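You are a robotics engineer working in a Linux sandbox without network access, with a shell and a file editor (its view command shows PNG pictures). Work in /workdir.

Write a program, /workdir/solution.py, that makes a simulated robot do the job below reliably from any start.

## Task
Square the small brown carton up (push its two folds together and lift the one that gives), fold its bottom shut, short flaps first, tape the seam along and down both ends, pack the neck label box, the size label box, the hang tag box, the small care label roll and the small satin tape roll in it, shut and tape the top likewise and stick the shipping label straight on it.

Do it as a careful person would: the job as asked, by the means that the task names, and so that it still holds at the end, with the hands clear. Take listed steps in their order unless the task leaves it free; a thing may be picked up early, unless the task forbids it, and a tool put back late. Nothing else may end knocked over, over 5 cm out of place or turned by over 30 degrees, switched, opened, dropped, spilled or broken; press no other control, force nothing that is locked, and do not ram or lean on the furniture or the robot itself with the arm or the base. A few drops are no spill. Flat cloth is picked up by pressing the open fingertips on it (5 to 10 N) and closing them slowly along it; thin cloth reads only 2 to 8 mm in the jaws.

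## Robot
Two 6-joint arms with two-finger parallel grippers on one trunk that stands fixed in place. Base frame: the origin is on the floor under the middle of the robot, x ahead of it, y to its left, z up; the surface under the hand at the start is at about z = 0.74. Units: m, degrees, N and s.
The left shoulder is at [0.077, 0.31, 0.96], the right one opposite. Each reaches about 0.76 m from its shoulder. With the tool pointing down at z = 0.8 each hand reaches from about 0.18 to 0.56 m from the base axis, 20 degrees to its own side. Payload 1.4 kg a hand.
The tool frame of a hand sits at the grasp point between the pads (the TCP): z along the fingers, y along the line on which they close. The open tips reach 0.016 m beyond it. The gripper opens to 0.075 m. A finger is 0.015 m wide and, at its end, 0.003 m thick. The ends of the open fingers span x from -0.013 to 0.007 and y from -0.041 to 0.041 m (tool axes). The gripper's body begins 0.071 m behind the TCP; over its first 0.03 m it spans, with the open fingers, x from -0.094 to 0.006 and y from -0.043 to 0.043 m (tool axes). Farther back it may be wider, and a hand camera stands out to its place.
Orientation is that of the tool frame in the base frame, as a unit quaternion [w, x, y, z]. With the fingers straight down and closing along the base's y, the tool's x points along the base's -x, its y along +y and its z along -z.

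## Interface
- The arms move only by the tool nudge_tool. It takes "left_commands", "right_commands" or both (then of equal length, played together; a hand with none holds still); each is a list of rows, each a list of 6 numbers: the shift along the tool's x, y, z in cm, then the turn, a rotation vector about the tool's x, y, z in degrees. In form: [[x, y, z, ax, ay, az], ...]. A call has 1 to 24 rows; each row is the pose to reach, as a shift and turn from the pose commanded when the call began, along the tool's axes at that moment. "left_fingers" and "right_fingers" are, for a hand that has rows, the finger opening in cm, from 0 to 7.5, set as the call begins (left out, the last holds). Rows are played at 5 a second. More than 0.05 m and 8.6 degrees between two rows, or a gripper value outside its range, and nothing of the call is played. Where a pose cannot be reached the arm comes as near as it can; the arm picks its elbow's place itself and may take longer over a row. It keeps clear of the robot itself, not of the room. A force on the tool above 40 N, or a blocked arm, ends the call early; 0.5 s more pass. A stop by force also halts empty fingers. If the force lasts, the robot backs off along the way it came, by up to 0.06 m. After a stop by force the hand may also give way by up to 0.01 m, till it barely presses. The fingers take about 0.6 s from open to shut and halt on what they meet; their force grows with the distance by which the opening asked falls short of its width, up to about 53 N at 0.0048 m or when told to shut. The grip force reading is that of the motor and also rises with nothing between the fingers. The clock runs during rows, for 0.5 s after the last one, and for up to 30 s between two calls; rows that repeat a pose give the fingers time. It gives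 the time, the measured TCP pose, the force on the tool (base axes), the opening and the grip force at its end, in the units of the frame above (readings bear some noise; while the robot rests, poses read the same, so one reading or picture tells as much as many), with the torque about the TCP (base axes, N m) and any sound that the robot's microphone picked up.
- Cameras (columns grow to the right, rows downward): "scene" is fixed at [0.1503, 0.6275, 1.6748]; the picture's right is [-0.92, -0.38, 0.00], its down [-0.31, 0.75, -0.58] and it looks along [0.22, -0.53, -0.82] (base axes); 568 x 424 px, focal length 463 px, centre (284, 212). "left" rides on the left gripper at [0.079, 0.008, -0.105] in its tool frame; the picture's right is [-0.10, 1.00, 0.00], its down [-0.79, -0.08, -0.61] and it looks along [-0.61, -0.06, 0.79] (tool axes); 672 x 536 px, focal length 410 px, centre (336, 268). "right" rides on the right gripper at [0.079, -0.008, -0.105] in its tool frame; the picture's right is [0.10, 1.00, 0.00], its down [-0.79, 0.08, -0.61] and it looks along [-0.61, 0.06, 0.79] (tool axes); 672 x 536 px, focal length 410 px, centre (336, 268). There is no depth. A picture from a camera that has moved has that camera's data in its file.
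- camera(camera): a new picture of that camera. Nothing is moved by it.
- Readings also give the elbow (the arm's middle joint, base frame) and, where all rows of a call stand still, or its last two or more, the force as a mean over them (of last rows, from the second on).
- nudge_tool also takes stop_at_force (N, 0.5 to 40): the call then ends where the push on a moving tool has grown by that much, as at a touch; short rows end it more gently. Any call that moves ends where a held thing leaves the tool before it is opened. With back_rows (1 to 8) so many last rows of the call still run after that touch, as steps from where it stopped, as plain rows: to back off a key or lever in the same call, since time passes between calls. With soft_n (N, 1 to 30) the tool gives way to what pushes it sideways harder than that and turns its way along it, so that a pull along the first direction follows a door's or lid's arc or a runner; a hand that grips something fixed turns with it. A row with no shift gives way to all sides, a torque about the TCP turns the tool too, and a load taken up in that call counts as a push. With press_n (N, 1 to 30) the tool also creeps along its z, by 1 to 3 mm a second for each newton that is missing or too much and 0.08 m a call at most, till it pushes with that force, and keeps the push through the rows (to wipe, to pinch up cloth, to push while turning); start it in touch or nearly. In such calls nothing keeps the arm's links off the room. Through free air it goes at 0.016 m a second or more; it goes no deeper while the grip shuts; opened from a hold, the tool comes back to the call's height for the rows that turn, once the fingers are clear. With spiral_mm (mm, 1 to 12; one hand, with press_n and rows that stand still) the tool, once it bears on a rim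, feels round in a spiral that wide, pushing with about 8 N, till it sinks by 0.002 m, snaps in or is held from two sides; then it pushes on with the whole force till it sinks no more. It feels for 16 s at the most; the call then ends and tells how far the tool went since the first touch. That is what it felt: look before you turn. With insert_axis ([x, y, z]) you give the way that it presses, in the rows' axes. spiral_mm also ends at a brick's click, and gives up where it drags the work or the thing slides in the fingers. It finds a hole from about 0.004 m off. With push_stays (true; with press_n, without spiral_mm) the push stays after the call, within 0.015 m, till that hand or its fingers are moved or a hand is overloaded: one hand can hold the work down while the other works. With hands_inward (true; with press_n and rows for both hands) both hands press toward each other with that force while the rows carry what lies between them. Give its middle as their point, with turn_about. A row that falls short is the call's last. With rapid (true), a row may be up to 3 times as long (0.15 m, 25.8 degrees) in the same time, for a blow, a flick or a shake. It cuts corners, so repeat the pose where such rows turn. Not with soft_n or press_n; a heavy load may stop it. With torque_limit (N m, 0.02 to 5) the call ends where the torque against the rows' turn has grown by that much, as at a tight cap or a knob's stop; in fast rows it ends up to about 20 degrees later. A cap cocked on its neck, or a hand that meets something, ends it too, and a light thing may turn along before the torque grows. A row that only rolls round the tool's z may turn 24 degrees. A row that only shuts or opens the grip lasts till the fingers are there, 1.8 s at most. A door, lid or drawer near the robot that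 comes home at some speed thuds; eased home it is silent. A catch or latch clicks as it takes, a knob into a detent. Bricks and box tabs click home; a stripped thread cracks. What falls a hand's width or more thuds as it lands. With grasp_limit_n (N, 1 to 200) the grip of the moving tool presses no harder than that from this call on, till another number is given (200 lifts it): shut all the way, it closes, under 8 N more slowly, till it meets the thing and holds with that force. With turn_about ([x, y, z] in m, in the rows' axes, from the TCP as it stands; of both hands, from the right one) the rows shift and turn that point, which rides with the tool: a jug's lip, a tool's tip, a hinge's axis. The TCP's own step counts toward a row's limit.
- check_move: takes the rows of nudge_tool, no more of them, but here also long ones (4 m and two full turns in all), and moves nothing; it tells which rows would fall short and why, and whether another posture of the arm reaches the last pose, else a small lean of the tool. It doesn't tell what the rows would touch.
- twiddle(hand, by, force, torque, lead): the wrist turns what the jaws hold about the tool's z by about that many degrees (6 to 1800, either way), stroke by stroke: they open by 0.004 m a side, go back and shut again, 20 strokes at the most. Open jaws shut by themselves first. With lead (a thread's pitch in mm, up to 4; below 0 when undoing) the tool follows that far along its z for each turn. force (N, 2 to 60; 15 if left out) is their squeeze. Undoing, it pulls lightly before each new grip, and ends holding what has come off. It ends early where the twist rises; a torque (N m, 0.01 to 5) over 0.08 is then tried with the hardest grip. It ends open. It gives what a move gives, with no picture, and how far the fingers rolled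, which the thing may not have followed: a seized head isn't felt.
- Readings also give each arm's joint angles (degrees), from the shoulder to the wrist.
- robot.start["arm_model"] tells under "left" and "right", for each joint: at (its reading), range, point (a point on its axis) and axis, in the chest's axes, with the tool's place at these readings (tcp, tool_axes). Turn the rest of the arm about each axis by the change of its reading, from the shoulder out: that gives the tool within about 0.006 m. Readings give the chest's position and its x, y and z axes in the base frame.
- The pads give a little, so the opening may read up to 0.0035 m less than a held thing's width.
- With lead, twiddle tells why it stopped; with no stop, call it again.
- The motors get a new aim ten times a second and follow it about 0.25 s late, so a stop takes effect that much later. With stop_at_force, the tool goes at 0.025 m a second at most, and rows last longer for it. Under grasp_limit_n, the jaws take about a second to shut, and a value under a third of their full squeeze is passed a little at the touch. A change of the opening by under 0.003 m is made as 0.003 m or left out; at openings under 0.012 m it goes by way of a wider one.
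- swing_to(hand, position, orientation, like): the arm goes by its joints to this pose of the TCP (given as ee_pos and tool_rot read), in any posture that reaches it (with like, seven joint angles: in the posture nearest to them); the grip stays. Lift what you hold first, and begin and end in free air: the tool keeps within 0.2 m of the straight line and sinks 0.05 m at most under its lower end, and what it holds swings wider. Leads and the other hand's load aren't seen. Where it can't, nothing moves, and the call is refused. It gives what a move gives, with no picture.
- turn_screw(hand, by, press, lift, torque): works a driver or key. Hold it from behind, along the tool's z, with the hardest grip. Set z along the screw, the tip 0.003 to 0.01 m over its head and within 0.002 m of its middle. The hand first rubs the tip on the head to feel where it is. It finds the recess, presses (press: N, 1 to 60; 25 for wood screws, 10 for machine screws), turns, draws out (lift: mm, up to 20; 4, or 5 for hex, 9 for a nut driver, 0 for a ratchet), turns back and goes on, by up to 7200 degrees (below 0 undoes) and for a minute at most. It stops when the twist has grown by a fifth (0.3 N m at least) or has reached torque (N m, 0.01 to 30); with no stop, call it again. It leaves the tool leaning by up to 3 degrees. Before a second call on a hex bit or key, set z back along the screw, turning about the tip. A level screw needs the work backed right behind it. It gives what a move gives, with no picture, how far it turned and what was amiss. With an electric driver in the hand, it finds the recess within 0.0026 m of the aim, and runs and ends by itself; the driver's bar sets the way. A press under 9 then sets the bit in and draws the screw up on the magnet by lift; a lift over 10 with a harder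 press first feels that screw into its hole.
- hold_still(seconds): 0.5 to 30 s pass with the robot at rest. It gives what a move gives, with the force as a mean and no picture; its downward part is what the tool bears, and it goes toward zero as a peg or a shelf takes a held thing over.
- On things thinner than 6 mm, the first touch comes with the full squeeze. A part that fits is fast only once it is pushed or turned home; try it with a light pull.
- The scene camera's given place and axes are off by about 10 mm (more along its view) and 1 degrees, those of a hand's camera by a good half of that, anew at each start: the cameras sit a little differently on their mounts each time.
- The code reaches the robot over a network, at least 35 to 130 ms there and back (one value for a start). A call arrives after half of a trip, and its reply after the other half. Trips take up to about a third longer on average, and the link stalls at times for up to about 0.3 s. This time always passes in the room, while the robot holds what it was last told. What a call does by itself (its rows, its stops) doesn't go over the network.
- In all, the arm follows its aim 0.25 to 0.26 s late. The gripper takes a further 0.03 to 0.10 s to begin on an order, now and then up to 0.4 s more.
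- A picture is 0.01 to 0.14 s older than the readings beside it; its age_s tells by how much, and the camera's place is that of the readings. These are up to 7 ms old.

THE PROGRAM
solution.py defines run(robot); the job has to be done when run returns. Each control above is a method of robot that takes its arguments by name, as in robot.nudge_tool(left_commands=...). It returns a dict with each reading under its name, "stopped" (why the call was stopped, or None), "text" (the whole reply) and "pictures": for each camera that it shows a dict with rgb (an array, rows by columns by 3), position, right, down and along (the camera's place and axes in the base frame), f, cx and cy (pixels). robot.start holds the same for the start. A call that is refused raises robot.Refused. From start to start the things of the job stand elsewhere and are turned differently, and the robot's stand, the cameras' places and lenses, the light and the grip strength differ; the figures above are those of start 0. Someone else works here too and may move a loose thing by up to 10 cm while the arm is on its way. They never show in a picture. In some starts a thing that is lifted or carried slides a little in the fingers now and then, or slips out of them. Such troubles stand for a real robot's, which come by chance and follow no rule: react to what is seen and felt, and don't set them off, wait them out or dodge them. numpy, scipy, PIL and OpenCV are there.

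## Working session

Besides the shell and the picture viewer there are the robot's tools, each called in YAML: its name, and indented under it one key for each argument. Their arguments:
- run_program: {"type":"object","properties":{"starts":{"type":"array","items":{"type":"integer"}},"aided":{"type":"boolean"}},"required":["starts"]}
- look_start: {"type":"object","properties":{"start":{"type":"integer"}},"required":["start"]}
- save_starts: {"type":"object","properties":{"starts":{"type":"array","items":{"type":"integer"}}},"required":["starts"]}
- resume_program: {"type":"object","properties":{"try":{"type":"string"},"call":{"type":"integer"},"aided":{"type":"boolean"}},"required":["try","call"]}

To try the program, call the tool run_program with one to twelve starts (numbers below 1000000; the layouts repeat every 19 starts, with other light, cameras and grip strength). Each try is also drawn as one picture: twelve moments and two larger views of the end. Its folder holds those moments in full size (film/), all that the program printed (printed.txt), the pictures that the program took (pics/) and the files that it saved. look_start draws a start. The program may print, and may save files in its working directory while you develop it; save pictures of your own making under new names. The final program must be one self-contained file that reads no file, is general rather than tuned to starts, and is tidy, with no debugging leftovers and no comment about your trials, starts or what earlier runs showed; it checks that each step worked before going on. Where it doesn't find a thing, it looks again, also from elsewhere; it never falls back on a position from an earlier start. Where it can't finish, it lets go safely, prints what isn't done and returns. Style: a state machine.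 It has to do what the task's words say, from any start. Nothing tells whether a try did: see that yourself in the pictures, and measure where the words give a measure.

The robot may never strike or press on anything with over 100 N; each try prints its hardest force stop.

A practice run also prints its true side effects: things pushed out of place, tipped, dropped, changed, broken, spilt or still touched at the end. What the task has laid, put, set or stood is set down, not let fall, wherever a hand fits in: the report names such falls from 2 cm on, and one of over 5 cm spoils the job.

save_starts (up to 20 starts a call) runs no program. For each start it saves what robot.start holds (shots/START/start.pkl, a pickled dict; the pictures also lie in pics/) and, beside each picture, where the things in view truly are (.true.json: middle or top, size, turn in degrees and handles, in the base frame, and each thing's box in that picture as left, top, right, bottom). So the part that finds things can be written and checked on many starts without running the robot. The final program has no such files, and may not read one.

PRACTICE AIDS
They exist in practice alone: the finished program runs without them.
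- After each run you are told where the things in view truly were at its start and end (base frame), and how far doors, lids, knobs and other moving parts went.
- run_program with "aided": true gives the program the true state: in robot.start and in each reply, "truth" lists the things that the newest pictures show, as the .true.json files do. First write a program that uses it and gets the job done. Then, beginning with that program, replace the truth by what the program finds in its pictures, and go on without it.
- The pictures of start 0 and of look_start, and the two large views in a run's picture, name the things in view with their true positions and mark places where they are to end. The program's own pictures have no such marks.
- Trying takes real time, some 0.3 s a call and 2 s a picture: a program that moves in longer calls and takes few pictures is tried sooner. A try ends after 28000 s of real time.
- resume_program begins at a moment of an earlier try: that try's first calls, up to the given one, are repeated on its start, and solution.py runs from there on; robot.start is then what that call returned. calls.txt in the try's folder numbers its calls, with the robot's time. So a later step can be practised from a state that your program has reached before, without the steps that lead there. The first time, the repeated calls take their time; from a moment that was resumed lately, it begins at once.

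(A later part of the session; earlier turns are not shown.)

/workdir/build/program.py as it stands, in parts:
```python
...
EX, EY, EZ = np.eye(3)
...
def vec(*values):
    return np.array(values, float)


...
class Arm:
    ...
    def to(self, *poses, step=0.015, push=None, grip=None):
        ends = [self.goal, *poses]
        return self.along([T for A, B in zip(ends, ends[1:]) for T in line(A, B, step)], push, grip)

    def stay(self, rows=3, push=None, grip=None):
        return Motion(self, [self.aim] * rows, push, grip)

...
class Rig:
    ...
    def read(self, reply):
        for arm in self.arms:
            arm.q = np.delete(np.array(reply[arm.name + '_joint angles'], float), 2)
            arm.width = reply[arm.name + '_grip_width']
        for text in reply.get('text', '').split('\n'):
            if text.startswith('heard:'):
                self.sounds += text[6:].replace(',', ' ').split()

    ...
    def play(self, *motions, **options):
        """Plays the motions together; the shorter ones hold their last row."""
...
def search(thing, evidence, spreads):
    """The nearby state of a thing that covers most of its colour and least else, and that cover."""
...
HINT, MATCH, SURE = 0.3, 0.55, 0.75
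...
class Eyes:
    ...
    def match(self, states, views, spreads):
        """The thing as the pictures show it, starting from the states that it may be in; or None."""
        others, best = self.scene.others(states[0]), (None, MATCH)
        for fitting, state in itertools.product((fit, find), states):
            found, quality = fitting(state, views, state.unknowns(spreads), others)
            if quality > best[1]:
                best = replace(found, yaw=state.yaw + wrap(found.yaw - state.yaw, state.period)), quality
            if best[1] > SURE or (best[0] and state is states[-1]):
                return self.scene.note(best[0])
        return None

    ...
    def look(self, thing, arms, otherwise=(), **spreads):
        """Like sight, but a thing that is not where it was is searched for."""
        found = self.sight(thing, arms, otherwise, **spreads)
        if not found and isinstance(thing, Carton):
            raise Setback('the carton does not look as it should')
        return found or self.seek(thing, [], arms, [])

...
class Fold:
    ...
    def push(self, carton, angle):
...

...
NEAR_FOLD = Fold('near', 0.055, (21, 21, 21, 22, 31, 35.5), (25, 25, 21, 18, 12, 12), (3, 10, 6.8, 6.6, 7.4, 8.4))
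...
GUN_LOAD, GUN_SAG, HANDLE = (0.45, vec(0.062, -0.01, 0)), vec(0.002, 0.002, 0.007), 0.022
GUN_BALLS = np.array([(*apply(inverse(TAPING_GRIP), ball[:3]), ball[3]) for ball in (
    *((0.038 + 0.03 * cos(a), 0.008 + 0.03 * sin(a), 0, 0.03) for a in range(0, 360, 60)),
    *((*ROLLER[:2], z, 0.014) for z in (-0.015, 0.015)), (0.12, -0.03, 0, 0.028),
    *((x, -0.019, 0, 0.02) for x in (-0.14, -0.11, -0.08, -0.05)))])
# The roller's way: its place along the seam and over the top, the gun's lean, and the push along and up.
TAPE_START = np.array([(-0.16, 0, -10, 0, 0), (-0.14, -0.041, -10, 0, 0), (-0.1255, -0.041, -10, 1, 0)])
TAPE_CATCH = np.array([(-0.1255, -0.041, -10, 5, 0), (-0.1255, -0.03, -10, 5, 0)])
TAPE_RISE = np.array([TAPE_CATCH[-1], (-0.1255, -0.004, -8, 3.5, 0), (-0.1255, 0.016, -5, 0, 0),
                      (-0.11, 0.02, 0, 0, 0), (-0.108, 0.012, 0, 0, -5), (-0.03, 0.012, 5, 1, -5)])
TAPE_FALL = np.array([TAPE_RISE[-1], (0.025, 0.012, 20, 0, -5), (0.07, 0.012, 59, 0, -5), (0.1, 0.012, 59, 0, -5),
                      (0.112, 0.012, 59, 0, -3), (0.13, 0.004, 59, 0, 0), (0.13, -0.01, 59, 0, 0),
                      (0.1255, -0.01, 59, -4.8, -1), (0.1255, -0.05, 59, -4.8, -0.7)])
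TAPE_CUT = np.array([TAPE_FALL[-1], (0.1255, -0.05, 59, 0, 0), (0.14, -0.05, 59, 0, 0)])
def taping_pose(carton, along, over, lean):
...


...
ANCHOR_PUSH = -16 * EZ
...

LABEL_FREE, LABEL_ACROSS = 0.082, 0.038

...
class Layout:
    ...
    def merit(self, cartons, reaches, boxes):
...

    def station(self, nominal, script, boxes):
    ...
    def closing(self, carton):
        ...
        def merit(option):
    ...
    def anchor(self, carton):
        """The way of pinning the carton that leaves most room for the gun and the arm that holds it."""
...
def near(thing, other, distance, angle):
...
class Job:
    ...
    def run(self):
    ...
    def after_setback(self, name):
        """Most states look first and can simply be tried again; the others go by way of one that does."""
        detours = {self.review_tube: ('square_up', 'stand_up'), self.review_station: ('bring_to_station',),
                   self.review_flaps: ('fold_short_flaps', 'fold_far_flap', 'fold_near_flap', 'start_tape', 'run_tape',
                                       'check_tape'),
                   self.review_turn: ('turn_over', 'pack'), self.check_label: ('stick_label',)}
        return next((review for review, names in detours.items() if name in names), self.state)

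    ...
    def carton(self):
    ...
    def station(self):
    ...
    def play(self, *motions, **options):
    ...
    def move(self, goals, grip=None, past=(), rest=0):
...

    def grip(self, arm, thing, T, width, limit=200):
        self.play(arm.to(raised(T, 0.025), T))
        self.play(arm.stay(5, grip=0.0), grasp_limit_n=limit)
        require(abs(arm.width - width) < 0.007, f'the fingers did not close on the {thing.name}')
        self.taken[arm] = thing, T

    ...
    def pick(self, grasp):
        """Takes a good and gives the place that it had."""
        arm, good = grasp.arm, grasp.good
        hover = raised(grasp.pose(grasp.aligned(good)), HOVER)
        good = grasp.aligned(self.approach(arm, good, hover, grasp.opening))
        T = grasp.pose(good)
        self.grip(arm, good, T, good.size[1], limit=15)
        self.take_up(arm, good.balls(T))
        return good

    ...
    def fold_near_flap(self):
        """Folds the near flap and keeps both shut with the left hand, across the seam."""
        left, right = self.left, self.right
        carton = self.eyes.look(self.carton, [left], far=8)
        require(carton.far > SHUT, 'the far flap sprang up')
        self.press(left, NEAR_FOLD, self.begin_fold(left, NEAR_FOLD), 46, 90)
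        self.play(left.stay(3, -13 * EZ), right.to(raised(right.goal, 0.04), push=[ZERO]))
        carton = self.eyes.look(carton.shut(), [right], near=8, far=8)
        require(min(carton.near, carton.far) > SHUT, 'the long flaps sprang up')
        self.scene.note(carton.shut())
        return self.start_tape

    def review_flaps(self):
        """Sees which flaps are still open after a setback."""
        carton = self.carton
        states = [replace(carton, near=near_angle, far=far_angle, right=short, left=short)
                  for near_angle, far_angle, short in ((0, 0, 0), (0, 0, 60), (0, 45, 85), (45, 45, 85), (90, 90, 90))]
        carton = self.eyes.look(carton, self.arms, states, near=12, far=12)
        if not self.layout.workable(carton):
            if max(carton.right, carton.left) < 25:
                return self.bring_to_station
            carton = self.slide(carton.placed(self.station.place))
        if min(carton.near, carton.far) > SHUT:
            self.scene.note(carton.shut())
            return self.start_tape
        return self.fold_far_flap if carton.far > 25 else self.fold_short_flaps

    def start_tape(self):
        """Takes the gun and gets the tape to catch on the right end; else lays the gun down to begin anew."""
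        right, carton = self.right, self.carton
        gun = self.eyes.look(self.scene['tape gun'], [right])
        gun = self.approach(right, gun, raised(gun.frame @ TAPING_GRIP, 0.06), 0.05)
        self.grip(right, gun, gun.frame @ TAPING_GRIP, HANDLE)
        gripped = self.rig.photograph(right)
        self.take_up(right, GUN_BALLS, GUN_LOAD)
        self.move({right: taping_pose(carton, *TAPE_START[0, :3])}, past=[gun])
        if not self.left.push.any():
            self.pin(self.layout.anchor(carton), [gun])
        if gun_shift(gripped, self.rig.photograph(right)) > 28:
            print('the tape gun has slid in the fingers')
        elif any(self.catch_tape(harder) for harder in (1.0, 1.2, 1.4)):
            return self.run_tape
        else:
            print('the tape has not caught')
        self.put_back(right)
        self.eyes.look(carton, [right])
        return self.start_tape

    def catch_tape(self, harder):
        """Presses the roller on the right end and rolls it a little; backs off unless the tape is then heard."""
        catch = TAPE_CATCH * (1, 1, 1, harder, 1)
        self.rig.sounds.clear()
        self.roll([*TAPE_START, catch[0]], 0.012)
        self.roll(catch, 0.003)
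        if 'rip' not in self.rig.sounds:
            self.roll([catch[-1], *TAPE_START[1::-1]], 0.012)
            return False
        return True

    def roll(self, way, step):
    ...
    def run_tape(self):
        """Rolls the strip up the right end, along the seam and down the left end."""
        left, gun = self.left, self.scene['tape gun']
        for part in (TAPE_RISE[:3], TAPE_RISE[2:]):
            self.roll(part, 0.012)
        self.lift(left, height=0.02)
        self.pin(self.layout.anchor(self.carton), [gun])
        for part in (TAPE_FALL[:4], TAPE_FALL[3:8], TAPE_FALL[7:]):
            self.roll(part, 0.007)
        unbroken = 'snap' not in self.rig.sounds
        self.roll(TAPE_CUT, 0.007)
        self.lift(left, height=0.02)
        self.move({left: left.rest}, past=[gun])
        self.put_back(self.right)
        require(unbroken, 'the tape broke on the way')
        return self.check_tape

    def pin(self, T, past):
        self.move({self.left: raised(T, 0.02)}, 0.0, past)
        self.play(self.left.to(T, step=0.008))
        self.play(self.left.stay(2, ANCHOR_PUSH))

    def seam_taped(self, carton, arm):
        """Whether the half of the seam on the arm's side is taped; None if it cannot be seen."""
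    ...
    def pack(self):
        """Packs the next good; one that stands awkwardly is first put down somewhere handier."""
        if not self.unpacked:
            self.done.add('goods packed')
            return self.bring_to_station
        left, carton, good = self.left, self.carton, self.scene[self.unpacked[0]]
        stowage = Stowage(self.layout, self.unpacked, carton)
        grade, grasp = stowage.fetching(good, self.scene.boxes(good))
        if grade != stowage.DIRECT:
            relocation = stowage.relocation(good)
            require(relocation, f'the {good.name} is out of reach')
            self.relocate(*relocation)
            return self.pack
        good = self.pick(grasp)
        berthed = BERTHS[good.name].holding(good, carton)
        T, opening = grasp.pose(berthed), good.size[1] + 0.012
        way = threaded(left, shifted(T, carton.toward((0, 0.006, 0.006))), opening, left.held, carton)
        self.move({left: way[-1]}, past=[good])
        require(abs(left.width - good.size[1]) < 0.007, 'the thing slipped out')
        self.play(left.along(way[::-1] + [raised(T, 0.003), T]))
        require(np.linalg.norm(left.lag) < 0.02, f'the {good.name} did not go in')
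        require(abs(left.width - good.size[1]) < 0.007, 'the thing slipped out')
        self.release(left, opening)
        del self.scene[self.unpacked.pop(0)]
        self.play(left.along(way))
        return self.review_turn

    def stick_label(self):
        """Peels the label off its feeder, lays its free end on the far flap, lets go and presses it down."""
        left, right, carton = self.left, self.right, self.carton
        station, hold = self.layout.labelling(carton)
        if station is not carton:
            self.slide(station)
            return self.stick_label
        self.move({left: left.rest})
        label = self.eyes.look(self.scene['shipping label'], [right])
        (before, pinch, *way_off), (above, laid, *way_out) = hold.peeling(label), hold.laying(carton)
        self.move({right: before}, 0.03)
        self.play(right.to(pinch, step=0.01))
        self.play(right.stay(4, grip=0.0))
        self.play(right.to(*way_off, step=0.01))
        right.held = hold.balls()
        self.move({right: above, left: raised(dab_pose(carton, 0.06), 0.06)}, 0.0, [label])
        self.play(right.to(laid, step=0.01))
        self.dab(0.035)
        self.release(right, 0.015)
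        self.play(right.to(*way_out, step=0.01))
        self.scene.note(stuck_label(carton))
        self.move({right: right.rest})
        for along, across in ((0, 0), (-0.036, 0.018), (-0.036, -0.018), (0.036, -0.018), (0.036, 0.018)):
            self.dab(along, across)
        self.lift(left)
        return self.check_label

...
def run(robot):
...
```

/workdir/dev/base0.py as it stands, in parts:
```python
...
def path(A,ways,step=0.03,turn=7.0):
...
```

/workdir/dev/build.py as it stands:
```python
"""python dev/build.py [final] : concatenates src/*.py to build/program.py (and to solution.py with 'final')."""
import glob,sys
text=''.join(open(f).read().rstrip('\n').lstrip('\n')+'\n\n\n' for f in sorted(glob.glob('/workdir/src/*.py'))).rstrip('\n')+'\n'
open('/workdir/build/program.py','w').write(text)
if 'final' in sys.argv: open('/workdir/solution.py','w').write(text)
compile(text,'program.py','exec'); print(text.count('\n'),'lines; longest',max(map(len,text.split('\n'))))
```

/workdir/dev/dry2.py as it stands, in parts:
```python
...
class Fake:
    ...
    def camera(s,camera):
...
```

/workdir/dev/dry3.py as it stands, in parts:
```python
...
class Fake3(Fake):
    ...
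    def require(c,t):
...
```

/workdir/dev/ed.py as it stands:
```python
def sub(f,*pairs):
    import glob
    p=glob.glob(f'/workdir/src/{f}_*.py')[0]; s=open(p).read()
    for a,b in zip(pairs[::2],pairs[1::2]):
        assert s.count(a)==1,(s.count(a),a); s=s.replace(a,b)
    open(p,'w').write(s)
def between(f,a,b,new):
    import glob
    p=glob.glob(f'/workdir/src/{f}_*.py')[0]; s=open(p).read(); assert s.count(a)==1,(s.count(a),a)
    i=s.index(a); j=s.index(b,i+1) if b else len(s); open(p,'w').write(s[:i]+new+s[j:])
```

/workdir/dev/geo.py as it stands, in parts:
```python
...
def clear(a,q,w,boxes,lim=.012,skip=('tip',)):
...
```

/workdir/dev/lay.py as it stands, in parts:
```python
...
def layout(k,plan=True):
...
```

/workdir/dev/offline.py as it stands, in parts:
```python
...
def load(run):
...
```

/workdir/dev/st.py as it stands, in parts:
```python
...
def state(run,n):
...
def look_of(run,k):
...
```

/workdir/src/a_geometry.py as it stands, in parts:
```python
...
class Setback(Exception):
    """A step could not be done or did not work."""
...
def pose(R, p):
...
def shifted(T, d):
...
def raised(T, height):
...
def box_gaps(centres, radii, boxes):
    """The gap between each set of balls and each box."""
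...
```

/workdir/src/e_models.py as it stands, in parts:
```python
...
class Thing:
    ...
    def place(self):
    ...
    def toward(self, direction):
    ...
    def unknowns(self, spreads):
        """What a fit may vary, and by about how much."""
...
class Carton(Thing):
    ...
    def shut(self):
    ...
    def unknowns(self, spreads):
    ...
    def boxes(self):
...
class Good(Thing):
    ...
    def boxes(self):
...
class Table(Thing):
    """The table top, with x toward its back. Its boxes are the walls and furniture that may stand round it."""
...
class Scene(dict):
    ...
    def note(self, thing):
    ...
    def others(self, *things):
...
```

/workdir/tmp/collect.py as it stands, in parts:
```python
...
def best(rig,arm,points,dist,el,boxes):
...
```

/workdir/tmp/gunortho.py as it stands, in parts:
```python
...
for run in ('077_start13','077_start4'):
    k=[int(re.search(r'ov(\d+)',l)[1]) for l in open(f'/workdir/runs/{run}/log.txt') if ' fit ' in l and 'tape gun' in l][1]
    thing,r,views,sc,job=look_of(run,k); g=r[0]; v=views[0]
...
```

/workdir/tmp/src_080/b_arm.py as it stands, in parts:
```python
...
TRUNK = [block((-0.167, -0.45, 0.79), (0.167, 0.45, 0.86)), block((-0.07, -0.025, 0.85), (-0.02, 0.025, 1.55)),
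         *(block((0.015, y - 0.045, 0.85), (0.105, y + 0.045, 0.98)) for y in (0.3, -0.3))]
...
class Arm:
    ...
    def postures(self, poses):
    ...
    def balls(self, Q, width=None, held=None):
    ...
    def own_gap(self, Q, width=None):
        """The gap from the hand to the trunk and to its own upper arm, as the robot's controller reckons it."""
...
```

```bash
cd /workdir; python dev/build.py; cat > tmp/clr.py <<'E'
import sys; sys.path.insert(0,'/workdir/dev')
from st import *
import re
for f in sorted(glob.glob('runs/090*/log.txt')):
    L=open(f).read().split('\n'); run=f.split('/')[1]
    for i,l in enumerate(L):
        m=re.search(r'STATE (\d+) run_tape',l)
        if m:
            job=state(run,int(m[1])); c=job.carton; job.layout.table=Table(*pickle.load(open('tmp/tables.pkl','rb'))[int(run.split('start')[1])%19])
            Q=job.right.postures([taping_pose(c,*r[:3]) for r in (TAPE_FALL[6],TAPE_FALL[8])])[0]
            g=box_gaps(*job.right.balls(Q,HANDLE,GUN_BALLS),TRUNK).min(1); own=job.right.own_gap(Q,HANDLE)
            z=[re.search(r'lag\((\S+)\)',x)[1].split(',')[2] for x in L[i:i+30] if 'run_tape/roll' in x][3:5]
            print(run[4:],l.split()[0],c.stance[:3],c.place.round(3),'st',job.station.place[:2],'gap',(g*1000).round(),(own*1000).round(),'merit %.2f'%job.layout.merit(*job.layout.closing(c),job.layout.fixed+job.layout.parked.boxes()),z)
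E
python tmp/clr.py; grep -n "TRUNK =" -A3 src/*.py;  grep -n "def hand_balls" -A16 src/b_arm.py
```

```text
2791 lines; longest 119
start0 214 inv [ 0.42 -0.02 47.57] st [ 0.41 -0.02] gap [48. 47.] [49. 47.] merit 0.33 ['5', '-0']
start0 415 upr [ 0.44 -0.02 48.36] st [ 0.43 -0.02] gap [45. 23.] [45. 26.] merit 1.00 ['-1', '-4']
start0 454 upr [ 0.44 -0.02 48.44] st [ 0.43 -0.02] gap [45. 23.] [45. 25.] merit 1.00 ['-1', '-5']
start1 242 inv [ 0.41 -0.02 45.83] st [ 0.41 -0.02] gap [44. 47.] [48. 46.] merit 0.87 ['6', '2']
start10 232 inv [ 0.42  0.03 50.19] st [0.41 0.02] gap [44. 42.] [35. 38.] merit -3.00 ['1', '0']
start10 420 upr [ 0.43 -0.02 46.52] st [ 0.43 -0.02] gap [40. 23.] [44. 20.] merit 1.00 ['2', '-3']
start4 227 inv [ 0.42  0.   47.19] st [0.41 0.  ] gap [45. 43.] [48. 46.] merit -1.22 ['2', '-1']
start4 487 upr [ 0.45 -0.   48.24] st [0.43 0.  ] gap [42. 27.] [44. 25.] merit 0.68 ['7', '2']
start6 218 inv [ 0.41  0.03 48.51] st [0.41 0.02] gap [42. 41.] [38. 39.] merit -0.35 ['3', '1']
start6 291 inv [ 0.41  0.02 41.32] st [0.41 0.02] gap [44. 26.] [45. 23.] merit 1.00 ['12', '-5']
start6 528 inv [ 0.41  0.02 43.03] st [0.41 0.02] gap [45. 30.] [45. 28.] merit 1.00 ['7', '2']
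start7 196 inv [ 0.41 -0.01 48.23] st [ 0.41 -0.02] gap [34. 37.] [49. 47.] merit 0.63 ['9', '-2']
start8 238 inv [ 0.43 -0.01 48.6 ] st [ 0.43 -0.02] gap [47. 45.] [49. 47.] merit -3.00 ['12', '3']
start8 495 upr [ 0.45 -0.02 47.57] st [ 0.45 -0.02] gap [43. 31.] [44. 34.] merit 0.98 ['1', '-1']
start9 223 inv [ 0.41 -0.01 45.92] st [ 0.41 -0.02] gap [39. 38.] [37. 39.] merit 1.00 ['8', '2']
start9 441 upr [ 0.43 -0.02 45.71] st [ 0.43 -0.02] gap [37. 23.] [45. 29.] merit 1.00 []
start9 480 upr [ 0.41 -0.   44.35] st [ 0.43 -0.02] gap [36. 14.] [41. 17.] merit 0.37 ['10', '40']
start9 526 upr [ 0.41 -0.01 41.1 ] st [ 0.43 -0.02] gap [27. 11.] [30. 15.] merit 0.26 ['3', '-2']
start9 577 upr [ 0.4  -0.01 40.11] st [ 0.43 -0.02] gap [23.  9.] [27. 13.] merit 0.16 ['2', '-1']
start9 631 upr [ 0.4  -0.01 38.77] st [ 0.43 -0.02] gap [20.  9.] [22. 12.] merit 0.14 ['6', '-0']
src/b_arm.py:11:TRUNK = [block((-0.167, -0.45, 0.79), (0.167, 0.45, 0.86)), block((-0.07, -0.025, 0.85), (-0.02, 0.025, 1.55)),
src/b_arm.py-12-         *(block((0.015, y - 0.045, 0.85), (0.105, y + 0.045, 0.98)) for y in (0.3, -0.3))]
src/b_arm.py-13-LEAN_ANGLES = np.repeat((1, 2, 3, 4.5, 6, 8, 10, 12), len(SPHERE))
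src/b_arm.py-14-LEANS = turned(np.tile(SPHERE, (8, 1)) * LEAN_ANGLES[:, None])
197:def hand_balls(width):
198-    """Balls (x, y, z, radius) over the gripper in the tool frame."""
199-    finger = ((1.5, 1.5, 13, 4.5), (0, 2.5, 5, 6), (-1, 3.5, -5, 7), (-13, 3.5, -5, 7), (-3, 6, -20, 9),
200-              (-24, 6, -20, 9), (-6, 10, -36, 12), (-36, 10, -36, 12), (-8, 14, -53, 14), (-36, 14, -53, 14),
201-              (-62, 14, -55, 14), (-84, 14, -58, 13))
202-    balls = [(x, side * (width * 500 + y), z, r) for x, y, z, r in finger for side in (1, -1)]
203-    balls += [(x, y, -77, 15) for x in (-83, -58, -32, -7) for y in (-32, -11, 11, 32)]
204-    balls += [(-44, 0, z, 31) for z in (-112, -135, -158, -180)]
205-    balls += [(x, 0, -125, 11) for x in (0, 20, 40, 60)] + [(83, 0, -122, 21)]
206-    return np.array(balls) / 1000
207-
```

```bash
cd /workdir; cat > tmp/fl.py <<'E'
import sys; sys.path.insert(0,'/workdir/dev')
from st import *
import re
for run in ('090_start7','090_start6','090_start9'):
  L=open(f'runs/{run}/log.txt').read().split('\n')
  for i,l in enumerate(L):
    if 'STATE' in l and 'review_flaps' in l:
        x=next(x for x in L[i:] if ' fit q' in x); k=int(re.search(r'ov(\d+)',x)[1]); thing,r,views,sc,job=look_of(run,k)
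        out=[]
        for n,f,s in ((0,0,0),(0,0,60),(0,50,85),(50,50,85),(90,90,90)):
            st=replace(thing,near=n,far=f,right=s,left=s)
            c,q=fit(st,views,st.unknowns({**PLACE,'near':12,'far':12}),sc.others(st)); out.append(f'{q:.2f}(n{c.near:.0f} f{c.far:.0f})')
        print(run[4:],k,len(views),*out,'|',re.findall(r' [fb]\d+',x.split('|')[1]),[round(float(deg(np.arcsin(-v.camera[2,2])))) for v in views])
E
python tmp/fl.py
```

```text
start7 52 2 0.58(n0 f-2) 0.65(n39 f-6) 0.85(n39 f51) 0.91(n52 f51) 0.75(n90 f81) | [' f53', ' b53'] [69, 55]
start7 55 2 0.49(n13 f0) 0.22(n37 f0) 0.80(n17 f52) 0.96(n52 f51) 0.78(n90 f85) | [' f53', ' b52'] [69, 55]
start7 69 2 0.24(n-1 f4) 0.50(n3 f21) 0.68(n8 f52) 0.92(n53 f52) 0.76(n82 f90) | [' f52', ' b52'] [49, 84]
start7 90 2 0.62(n1 f27) 0.57(n1 f27) 0.78(n17 f52) 0.94(n51 f52) 0.68(n90 f89) | [' b53', ' f53'] [61, 54]
start7 115 2 0.66(n0 f2) 0.59(n0 f2) 0.79(n0 f52) 0.93(n51 f52) 0.69(n90 f90) | [' f53', ' b53'] [61, 61]
start6 31 2 0.28(n-1 f0) 0.41(n-3 f0) 0.59(n-3 f38) 0.77(n52 f42) 0.88(n91 f83) | [' f90', ' b90'] [73, 75]
start6 38 2 0.31(n-2 f0) 0.47(n-0 f3) 0.53(n-0 f43) 0.78(n62 f52) 0.86(n90 f88) | [' f90', ' b90'] [73, 79]
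start6 56 2 0.31(n0 f17) 0.46(n-1 f20) 0.55(n11 f50) 0.56(n43 f46) 0.72(n85 f83) | [' f89', ' b89'] [72, 67]
start9 51 2 0.60(n-2 f-2) 0.67(n-0 f16) 0.76(n-5 f71) 0.88(n71 f72) 0.92(n84 f84) | [' b90', ' f86'] [68, 65]
start9 54 2 0.60(n5 f0) 0.65(n7 f0) 0.80(n17 f70) 0.88(n67 f69) 0.93(n82 f82) | [' b89', ' f89'] [73, 65]
start9 57 2 0.67(n10 f0) 0.70(n10 f1) 0.81(n10 f70) 0.89(n68 f69) 0.91(n82 f85) | [' f89', ' b89'] [56, 65]
start9 60 2 0.68(n9 f0) 0.70(n9 f0) 0.82(n9 f67) 0.90(n68 f69) 0.91(n82 f85) | [' f89', ' b89'] [57, 66]
```

```bash
cd /workdir; grep -n "SHUT" src/*.py | head -3; sed -n 88,129p src/i_handling.py; grep -n "def lag" -B2 -A6 src/b_arm.py;  grep -n "def actual" -B8 -A4 src/b_arm.py; grep -n "def to" -A22 src/b_arm.py | head -40
```

```text
src/i_handling.py:5:AJAR, OVERBEND, SPRUNG, HANGING, SHUT = 6, 110, 55, 44, 64
src/k_job.py:374:        require(carton.far > SHUT, 'the far flap sprang up')
src/k_job.py:378:        require(min(carton.near, carton.far) > SHUT, 'the long flaps sprang up')
    pitches: tuple
    forces: tuple
    bias: float = 0.0
    overlap: float = 0.021
    KNOTS, TILTS = (0, 17, 45, 58, 80, 92), (16, 18, 18, 16, 6, 0)

    @property
    def short(self):
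        return self.flap in ('left', 'right')

    def normal(self, angle):
        return FLAPS[self.flap] * cos(angle) + EZ * sin(angle)

    def point(self, angle, out):
        """A point on the outside of the flap, that far from its hinge."""
        o = FLAPS[self.flap]
        span, hinge, way = (LENGTH, SHORT_HINGE, EX) if self.short else (WIDTH, LONG_HINGE, EY)
        return (o * (span + CARD) / 2 + EZ * hinge + way * self.along
                + self.normal(angle + 90) * out + self.normal(angle) * 0.002)

    def pose(self, carton, angle):
        o = FLAPS[self.flap]
        lean, pitch = (np.interp(angle, self.KNOTS, values) for values in (self.leans, self.pitches))
        R = rot(-EY if self.short else -EX, pitch) @ axes(o * sin(lean) - EZ * cos(lean), o)
        lower = -np.sign(R[2, 1]) * min(1, pitch / 10)
        slant = vec(-0.677, 0.13 * lower, -0.736)
        rise, run = R @ slant @ EZ, -R @ slant @ o
        overlap = np.interp(angle, (45, 75), (0.021, self.overlap))
        flush, out = 90 - azimuth((run, rise)), FLAP - overlap * math.hypot(run, rise)
        touch = self.point(min(angle, flush), FLAP) + self.point(max(angle, flush), out) - self.point(flush, out)
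        return carton.frame @ pose(R, touch - R @ (vec(-0.003, 0.003 * lower, 0.017) + overlap * slant))

    def push(self, carton, angle):
        tilt, force = (np.interp(angle, self.KNOTS, values) for values in (self.TILTS, self.forces))
        way = -FLAPS[self.flap] * sin(tilt) - EZ * cos(tilt) + (EX if self.short else EY) * self.bias
        return carton.toward(way) * force

    def press(self, arm, carton, start, end):
        angles = steps(start, end, 6.5)
        return arm.along([self.pose(carton, a) for a in angles], [self.push(carton, a) for a in angles])


78-
79-    @property
80:    def lag(self):
81-        """How far the fingertips are from where they are meant to be."""
82-        return apply(self.actual, FINGERTIP) - apply(self.goal, FINGERTIP)
83-
84-    @property
85-    def rest(self):
86-        return pose(down(0, 20), (0.3, 0.42 * self.side, 1.0))
68-    def tool(self, q):
69-        return self.base @ self.nominal(q + self.offset)
70-
71-    @property
72-    def goal(self):
73-        return self.tool(self.aim)
74-
75-    @property
76:    def actual(self):
77-        return self.tool(self.q)
78-
79-    @property
80-    def lag(self):
68:    def tool(self, q):
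69-        return self.base @ self.nominal(q + self.offset)
70-
71-    @property
72-    def goal(self):
73-        return self.tool(self.aim)
74-
75-    @property
76-    def actual(self):
77-        return self.tool(self.q)
78-
79-    @property
80-    def lag(self):
81-        """How far the fingertips are from where they are meant to be."""
82-        return apply(self.actual, FINGERTIP) - apply(self.goal, FINGERTIP)
83-
84-    @property
85-    def rest(self):
86-        return pose(down(0, 20), (0.3, 0.42 * self.side, 1.0))
87-
88-    def bearing(self, point):
89-        return azimuth(point[:2] - self.root[:2])
90-
--
160:    def to(self, *poses, step=0.015, push=None, grip=None):
161-        ends = [self.goal, *poses]
162-        return self.along([T for A, B in zip(ends, ends[1:]) for T in line(A, B, step)], push, grip)
163-
164-    def stay(self, rows=3, push=None, grip=None):
165-        return Motion(self, [self.aim] * rows, push, grip)
166-
167-    def cover(self, Q, width=None, *loads):
168-        """Centres and radii of balls over the hand, its loads and the links of the uncalibrated arm."""
169-        R, p, (shoulder, elbow, knuckle, wrist), (across, below) = self.chain(Q)
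170-        hand = hand_balls(round(self.width if width is None else width, 3))
171-        hand = np.vstack([hand, *(load for load in loads if load is not None)])
172-        back = np.cross(unit(knuckle - elbow), across)
173-        links = [(wrist - below * t, 0.032) for t in (0.045, 0.075)] + [((knuckle + wrist) / 2 - 0.038 * below, 0.033)]
174-        links += [(knuckle + across * t, 0.042) for t in (-0.012, 0.012)]
175-        links += [(elbow + (knuckle - elbow) * t + back * (0.04 - 0.018 * t), 0.041) for t in np.linspace(0, 0.85, 6)]
```

```bash
cd /workdir; python - <<'E'
import sys; sys.path.insert(0,'dev')
from ed import *
sub('h',"if best[1] > SURE or (best[0] and state is states[-1]):","if best[0] and state is states[-1]:")
sub('k',"""    def grip(self, arm, thing, T, width, limit=200):
        self.play(arm.to(raised(T, 0.025), T))
        self.play(arm.stay(5, grip=0.0), grasp_limit_n=limit)
""","""    def grip(self, arm, thing, T, width):
        \"\"\"Shuts the fingers gently on a thing, and then hard if it is the gun.\"\"\"
        self.play(arm.to(raised(T, 0.025), T))
        self.play(arm.stay(5, grip=0.0), grasp_limit_n=15)
        if isinstance(thing, Gun):
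            self.play(arm.stay(3, grip=0.0), grasp_limit_n=200)
""","good.size[1], limit=15)","good.size[1])",
"((0, 0, 0), (0, 0, 60), (0, 45, 85), (45, 45, 85), (90, 90, 90))]","((0, 0, 0), (0, 0, 60), (0, 50, 85), (50, 50, 85), (90, 90, 90))]",
"""            self.scene.note(carton.shut())
            return self.start_tape
        return self.fold_far_flap if carton.far > 25 else self.fold_short_flaps
""","""            self.scene.note(carton.shut())
            return self.hold_down
        return self.fold_far_flap if carton.far > 25 else self.fold_short_flaps

    def hold_down(self):
        \"\"\"Lays the left hand across flaps that have stayed shut, as it lies after folding them.\"\"\"
        T = NEAR_FOLD.pose(self.carton, 90)
        self.move({self.left: raised(T, 0.025)}, 0.0)
        self.play(self.left.to(T, step=0.008))
        self.play(self.left.stay(3, -13 * EZ))
        return self.start_tape
""",
"""'fold_near_flap', 'start_tape', 'run_tape',
                                       'check_tape'),""","""'fold_near_flap', 'hold_down', 'start_tape',
                                       'run_tape', 'check_tape'),""",
"""        if not self.left.push.any():
            self.pin(self.layout.anchor(carton), [gun])
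        if gun_shift""","        if gun_shift",
"self.catch_tape(harder) for harder in (1.0, 1.2, 1.4)","self.catch_tape(attempt) for attempt in range(3)",
"""        self.eyes.look(carton, [right])
        return self.start_tape
""","""        require(near(self.eyes.look(carton, [right]), carton, 0.012, 3), 'the carton has shifted')
        return self.start_tape
""",
"""    def catch_tape(self, harder):
        \"\"\"Presses the roller on the right end and rolls it a little; backs off unless the tape is then heard.\"\"\"
        catch = TAPE_CATCH * (1, 1, 1, harder, 1)
        self.rig.sounds.clear()
        self.roll([*TAPE_START, catch[0]], 0.012)
        self.roll(catch, 0.003)
        if 'rip' not in self.rig.sounds:
            self.roll([catch[-1], *TAPE_START[1::-1]], 0.012)
""","""    def catch_tape(self, attempt):
        \"\"\"Rolls a little on the right end, higher and harder each time; backs off unless the tape is then heard.\"\"\"
        higher = vec(0, 0.005, 0, 0, 0) * attempt
        start, catch = TAPE_START + higher, TAPE_CATCH * (1, 1, 1, 1 + 0.15 * attempt, 1) + higher
        self.rig.sounds.clear()
        self.roll([*start, catch[0]], 0.012)
        self.roll(catch, 0.003)
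        if 'rip' not in self.rig.sounds:
            self.roll([catch[-1], *start[1::-1]], 0.012)
""",
"""        self.pin(self.layout.anchor(self.carton), [gun])
        for part in (TAPE_FALL""","""        anchor = self.layout.anchor(self.carton)
        self.move({left: raised(anchor, 0.02)}, 0.0, [gun])
        self.play(left.to(anchor, step=0.008))
        self.play(left.stay(2, ANCHOR_PUSH))
        for part in (TAPE_FALL""",
"""    def pin(self, T, past):
        self.move({self.left: raised(T, 0.02)}, 0.0, past)
        self.play(self.left.to(T, step=0.008))
        self.play(self.left.stay(2, ANCHOR_PUSH))

""","",
"""        self.play(right.to(pinch, step=0.01))
        self.play(right.stay(4, grip=0.0))
        self.play(right.to(*way_off, step=0.01))
""","""        for back in (0.0, 0.004, 0.008):
            self.play(right.to(shifted(pinch, label.toward(-EX * back)), step=0.01))
            self.play(right.stay(4, grip=0.0))
            if right.width < 0.0015:
                break
            self.play(right.stay(3, grip=0.03))
        else:
            self.play(right.to(before, step=0.01))
            raise Setback('the fingers shut on the feeder')
        self.play(right.to(*way_off, step=0.01))
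""")
sub('i',"""(-0.14, -0.041, -10, 0, 0), (-0.1255, -0.041, -10, 1, 0)])
TAPE_CATCH = np.array([(-0.1255, -0.041, -10, 5, 0), (-0.1255, -0.03, -10, 5, 0)])""","""(-0.14, -0.04, -10, 0, 0), (-0.1255, -0.04, -10, 1, 0.5)])
TAPE_CATCH = np.array([(-0.1255, -0.04, -10, 5, 0.5), (-0.1255, -0.028, -10, 5, 1)])""",
"(-0.11, 0.02, 0, 0, 0), (-0.108, 0.012, 0, 0, -5)","(-0.106, 0.02, 0, 0, 0), (-0.104, 0.012, 0, 0, -5)",
"(0.1255, -0.01, 59, -4.8, -1), (0.1255, -0.05, 59, -4.8, -0.7)","(0.1255, -0.012, 59, -5.4, -1.2), (0.1255, -0.05, 59, -5.4, -0.7)",
"(0.13, -0.01, 59, 0, 0),","(0.13, -0.012, 59, 0, 0),",
"LABEL_FREE, LABEL_ACROSS = 0.082, 0.038","LABEL_FREE, LABEL_ACROSS = 0.083, 0.038")
E
python dev/build.py; python dev/dry3.py 6 12 -q | cut -c1-200; cat dev/stub.py; cat dev/build.py
```

```text
2806 lines; longest 120
6 blank [  0.42   0.13 -11.  ] bottom [ 0.41  0.   43.  ] spit [0.35 0.01 0.  ] top [ 0.43  0.   43.  ] gun [ 0.331 -0.423 -7.496] -> [ 0.325 -0.475 42.56 ]
6 time 782 calls 338 pics 76 done 6
12 blank [ 0.42  0.15 -3.  ] bottom [ 0.41  0.   43.  ] spit [0.37 0.01 0.  ] top [ 0.43 -0.02 43.  ] gun [ 0.448 -0.454  7.816] -> [ 0.4   -0.525 42.505]
12 time 793 calls 345 pics 76 done 6
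import sys; sys.path.insert(0,'/workdir/dev')
import harness
def run(robot): harness.run(robot, most=7)
"""python dev/build.py [final] : concatenates src/*.py to build/program.py (and to solution.py with 'final')."""
import glob,sys
text=''.join(open(f).read().rstrip('\n').lstrip('\n')+'\n\n\n' for f in sorted(glob.glob('/workdir/src/*.py'))).rstrip('\n')+'\n'
open('/workdir/build/program.py','w').write(text)
if 'final' in sys.argv: open('/workdir/solution.py','w').write(text)
compile(text,'program.py','exec'); print(text.count('\n'),'lines; longest',max(map(len,text.split('\n'))))
```

```bash
cd /workdir; sed -i 's/most=7/most=10/' dev/stub.py; cp dev/stub.py solution.py
```

```text
(no output)
```

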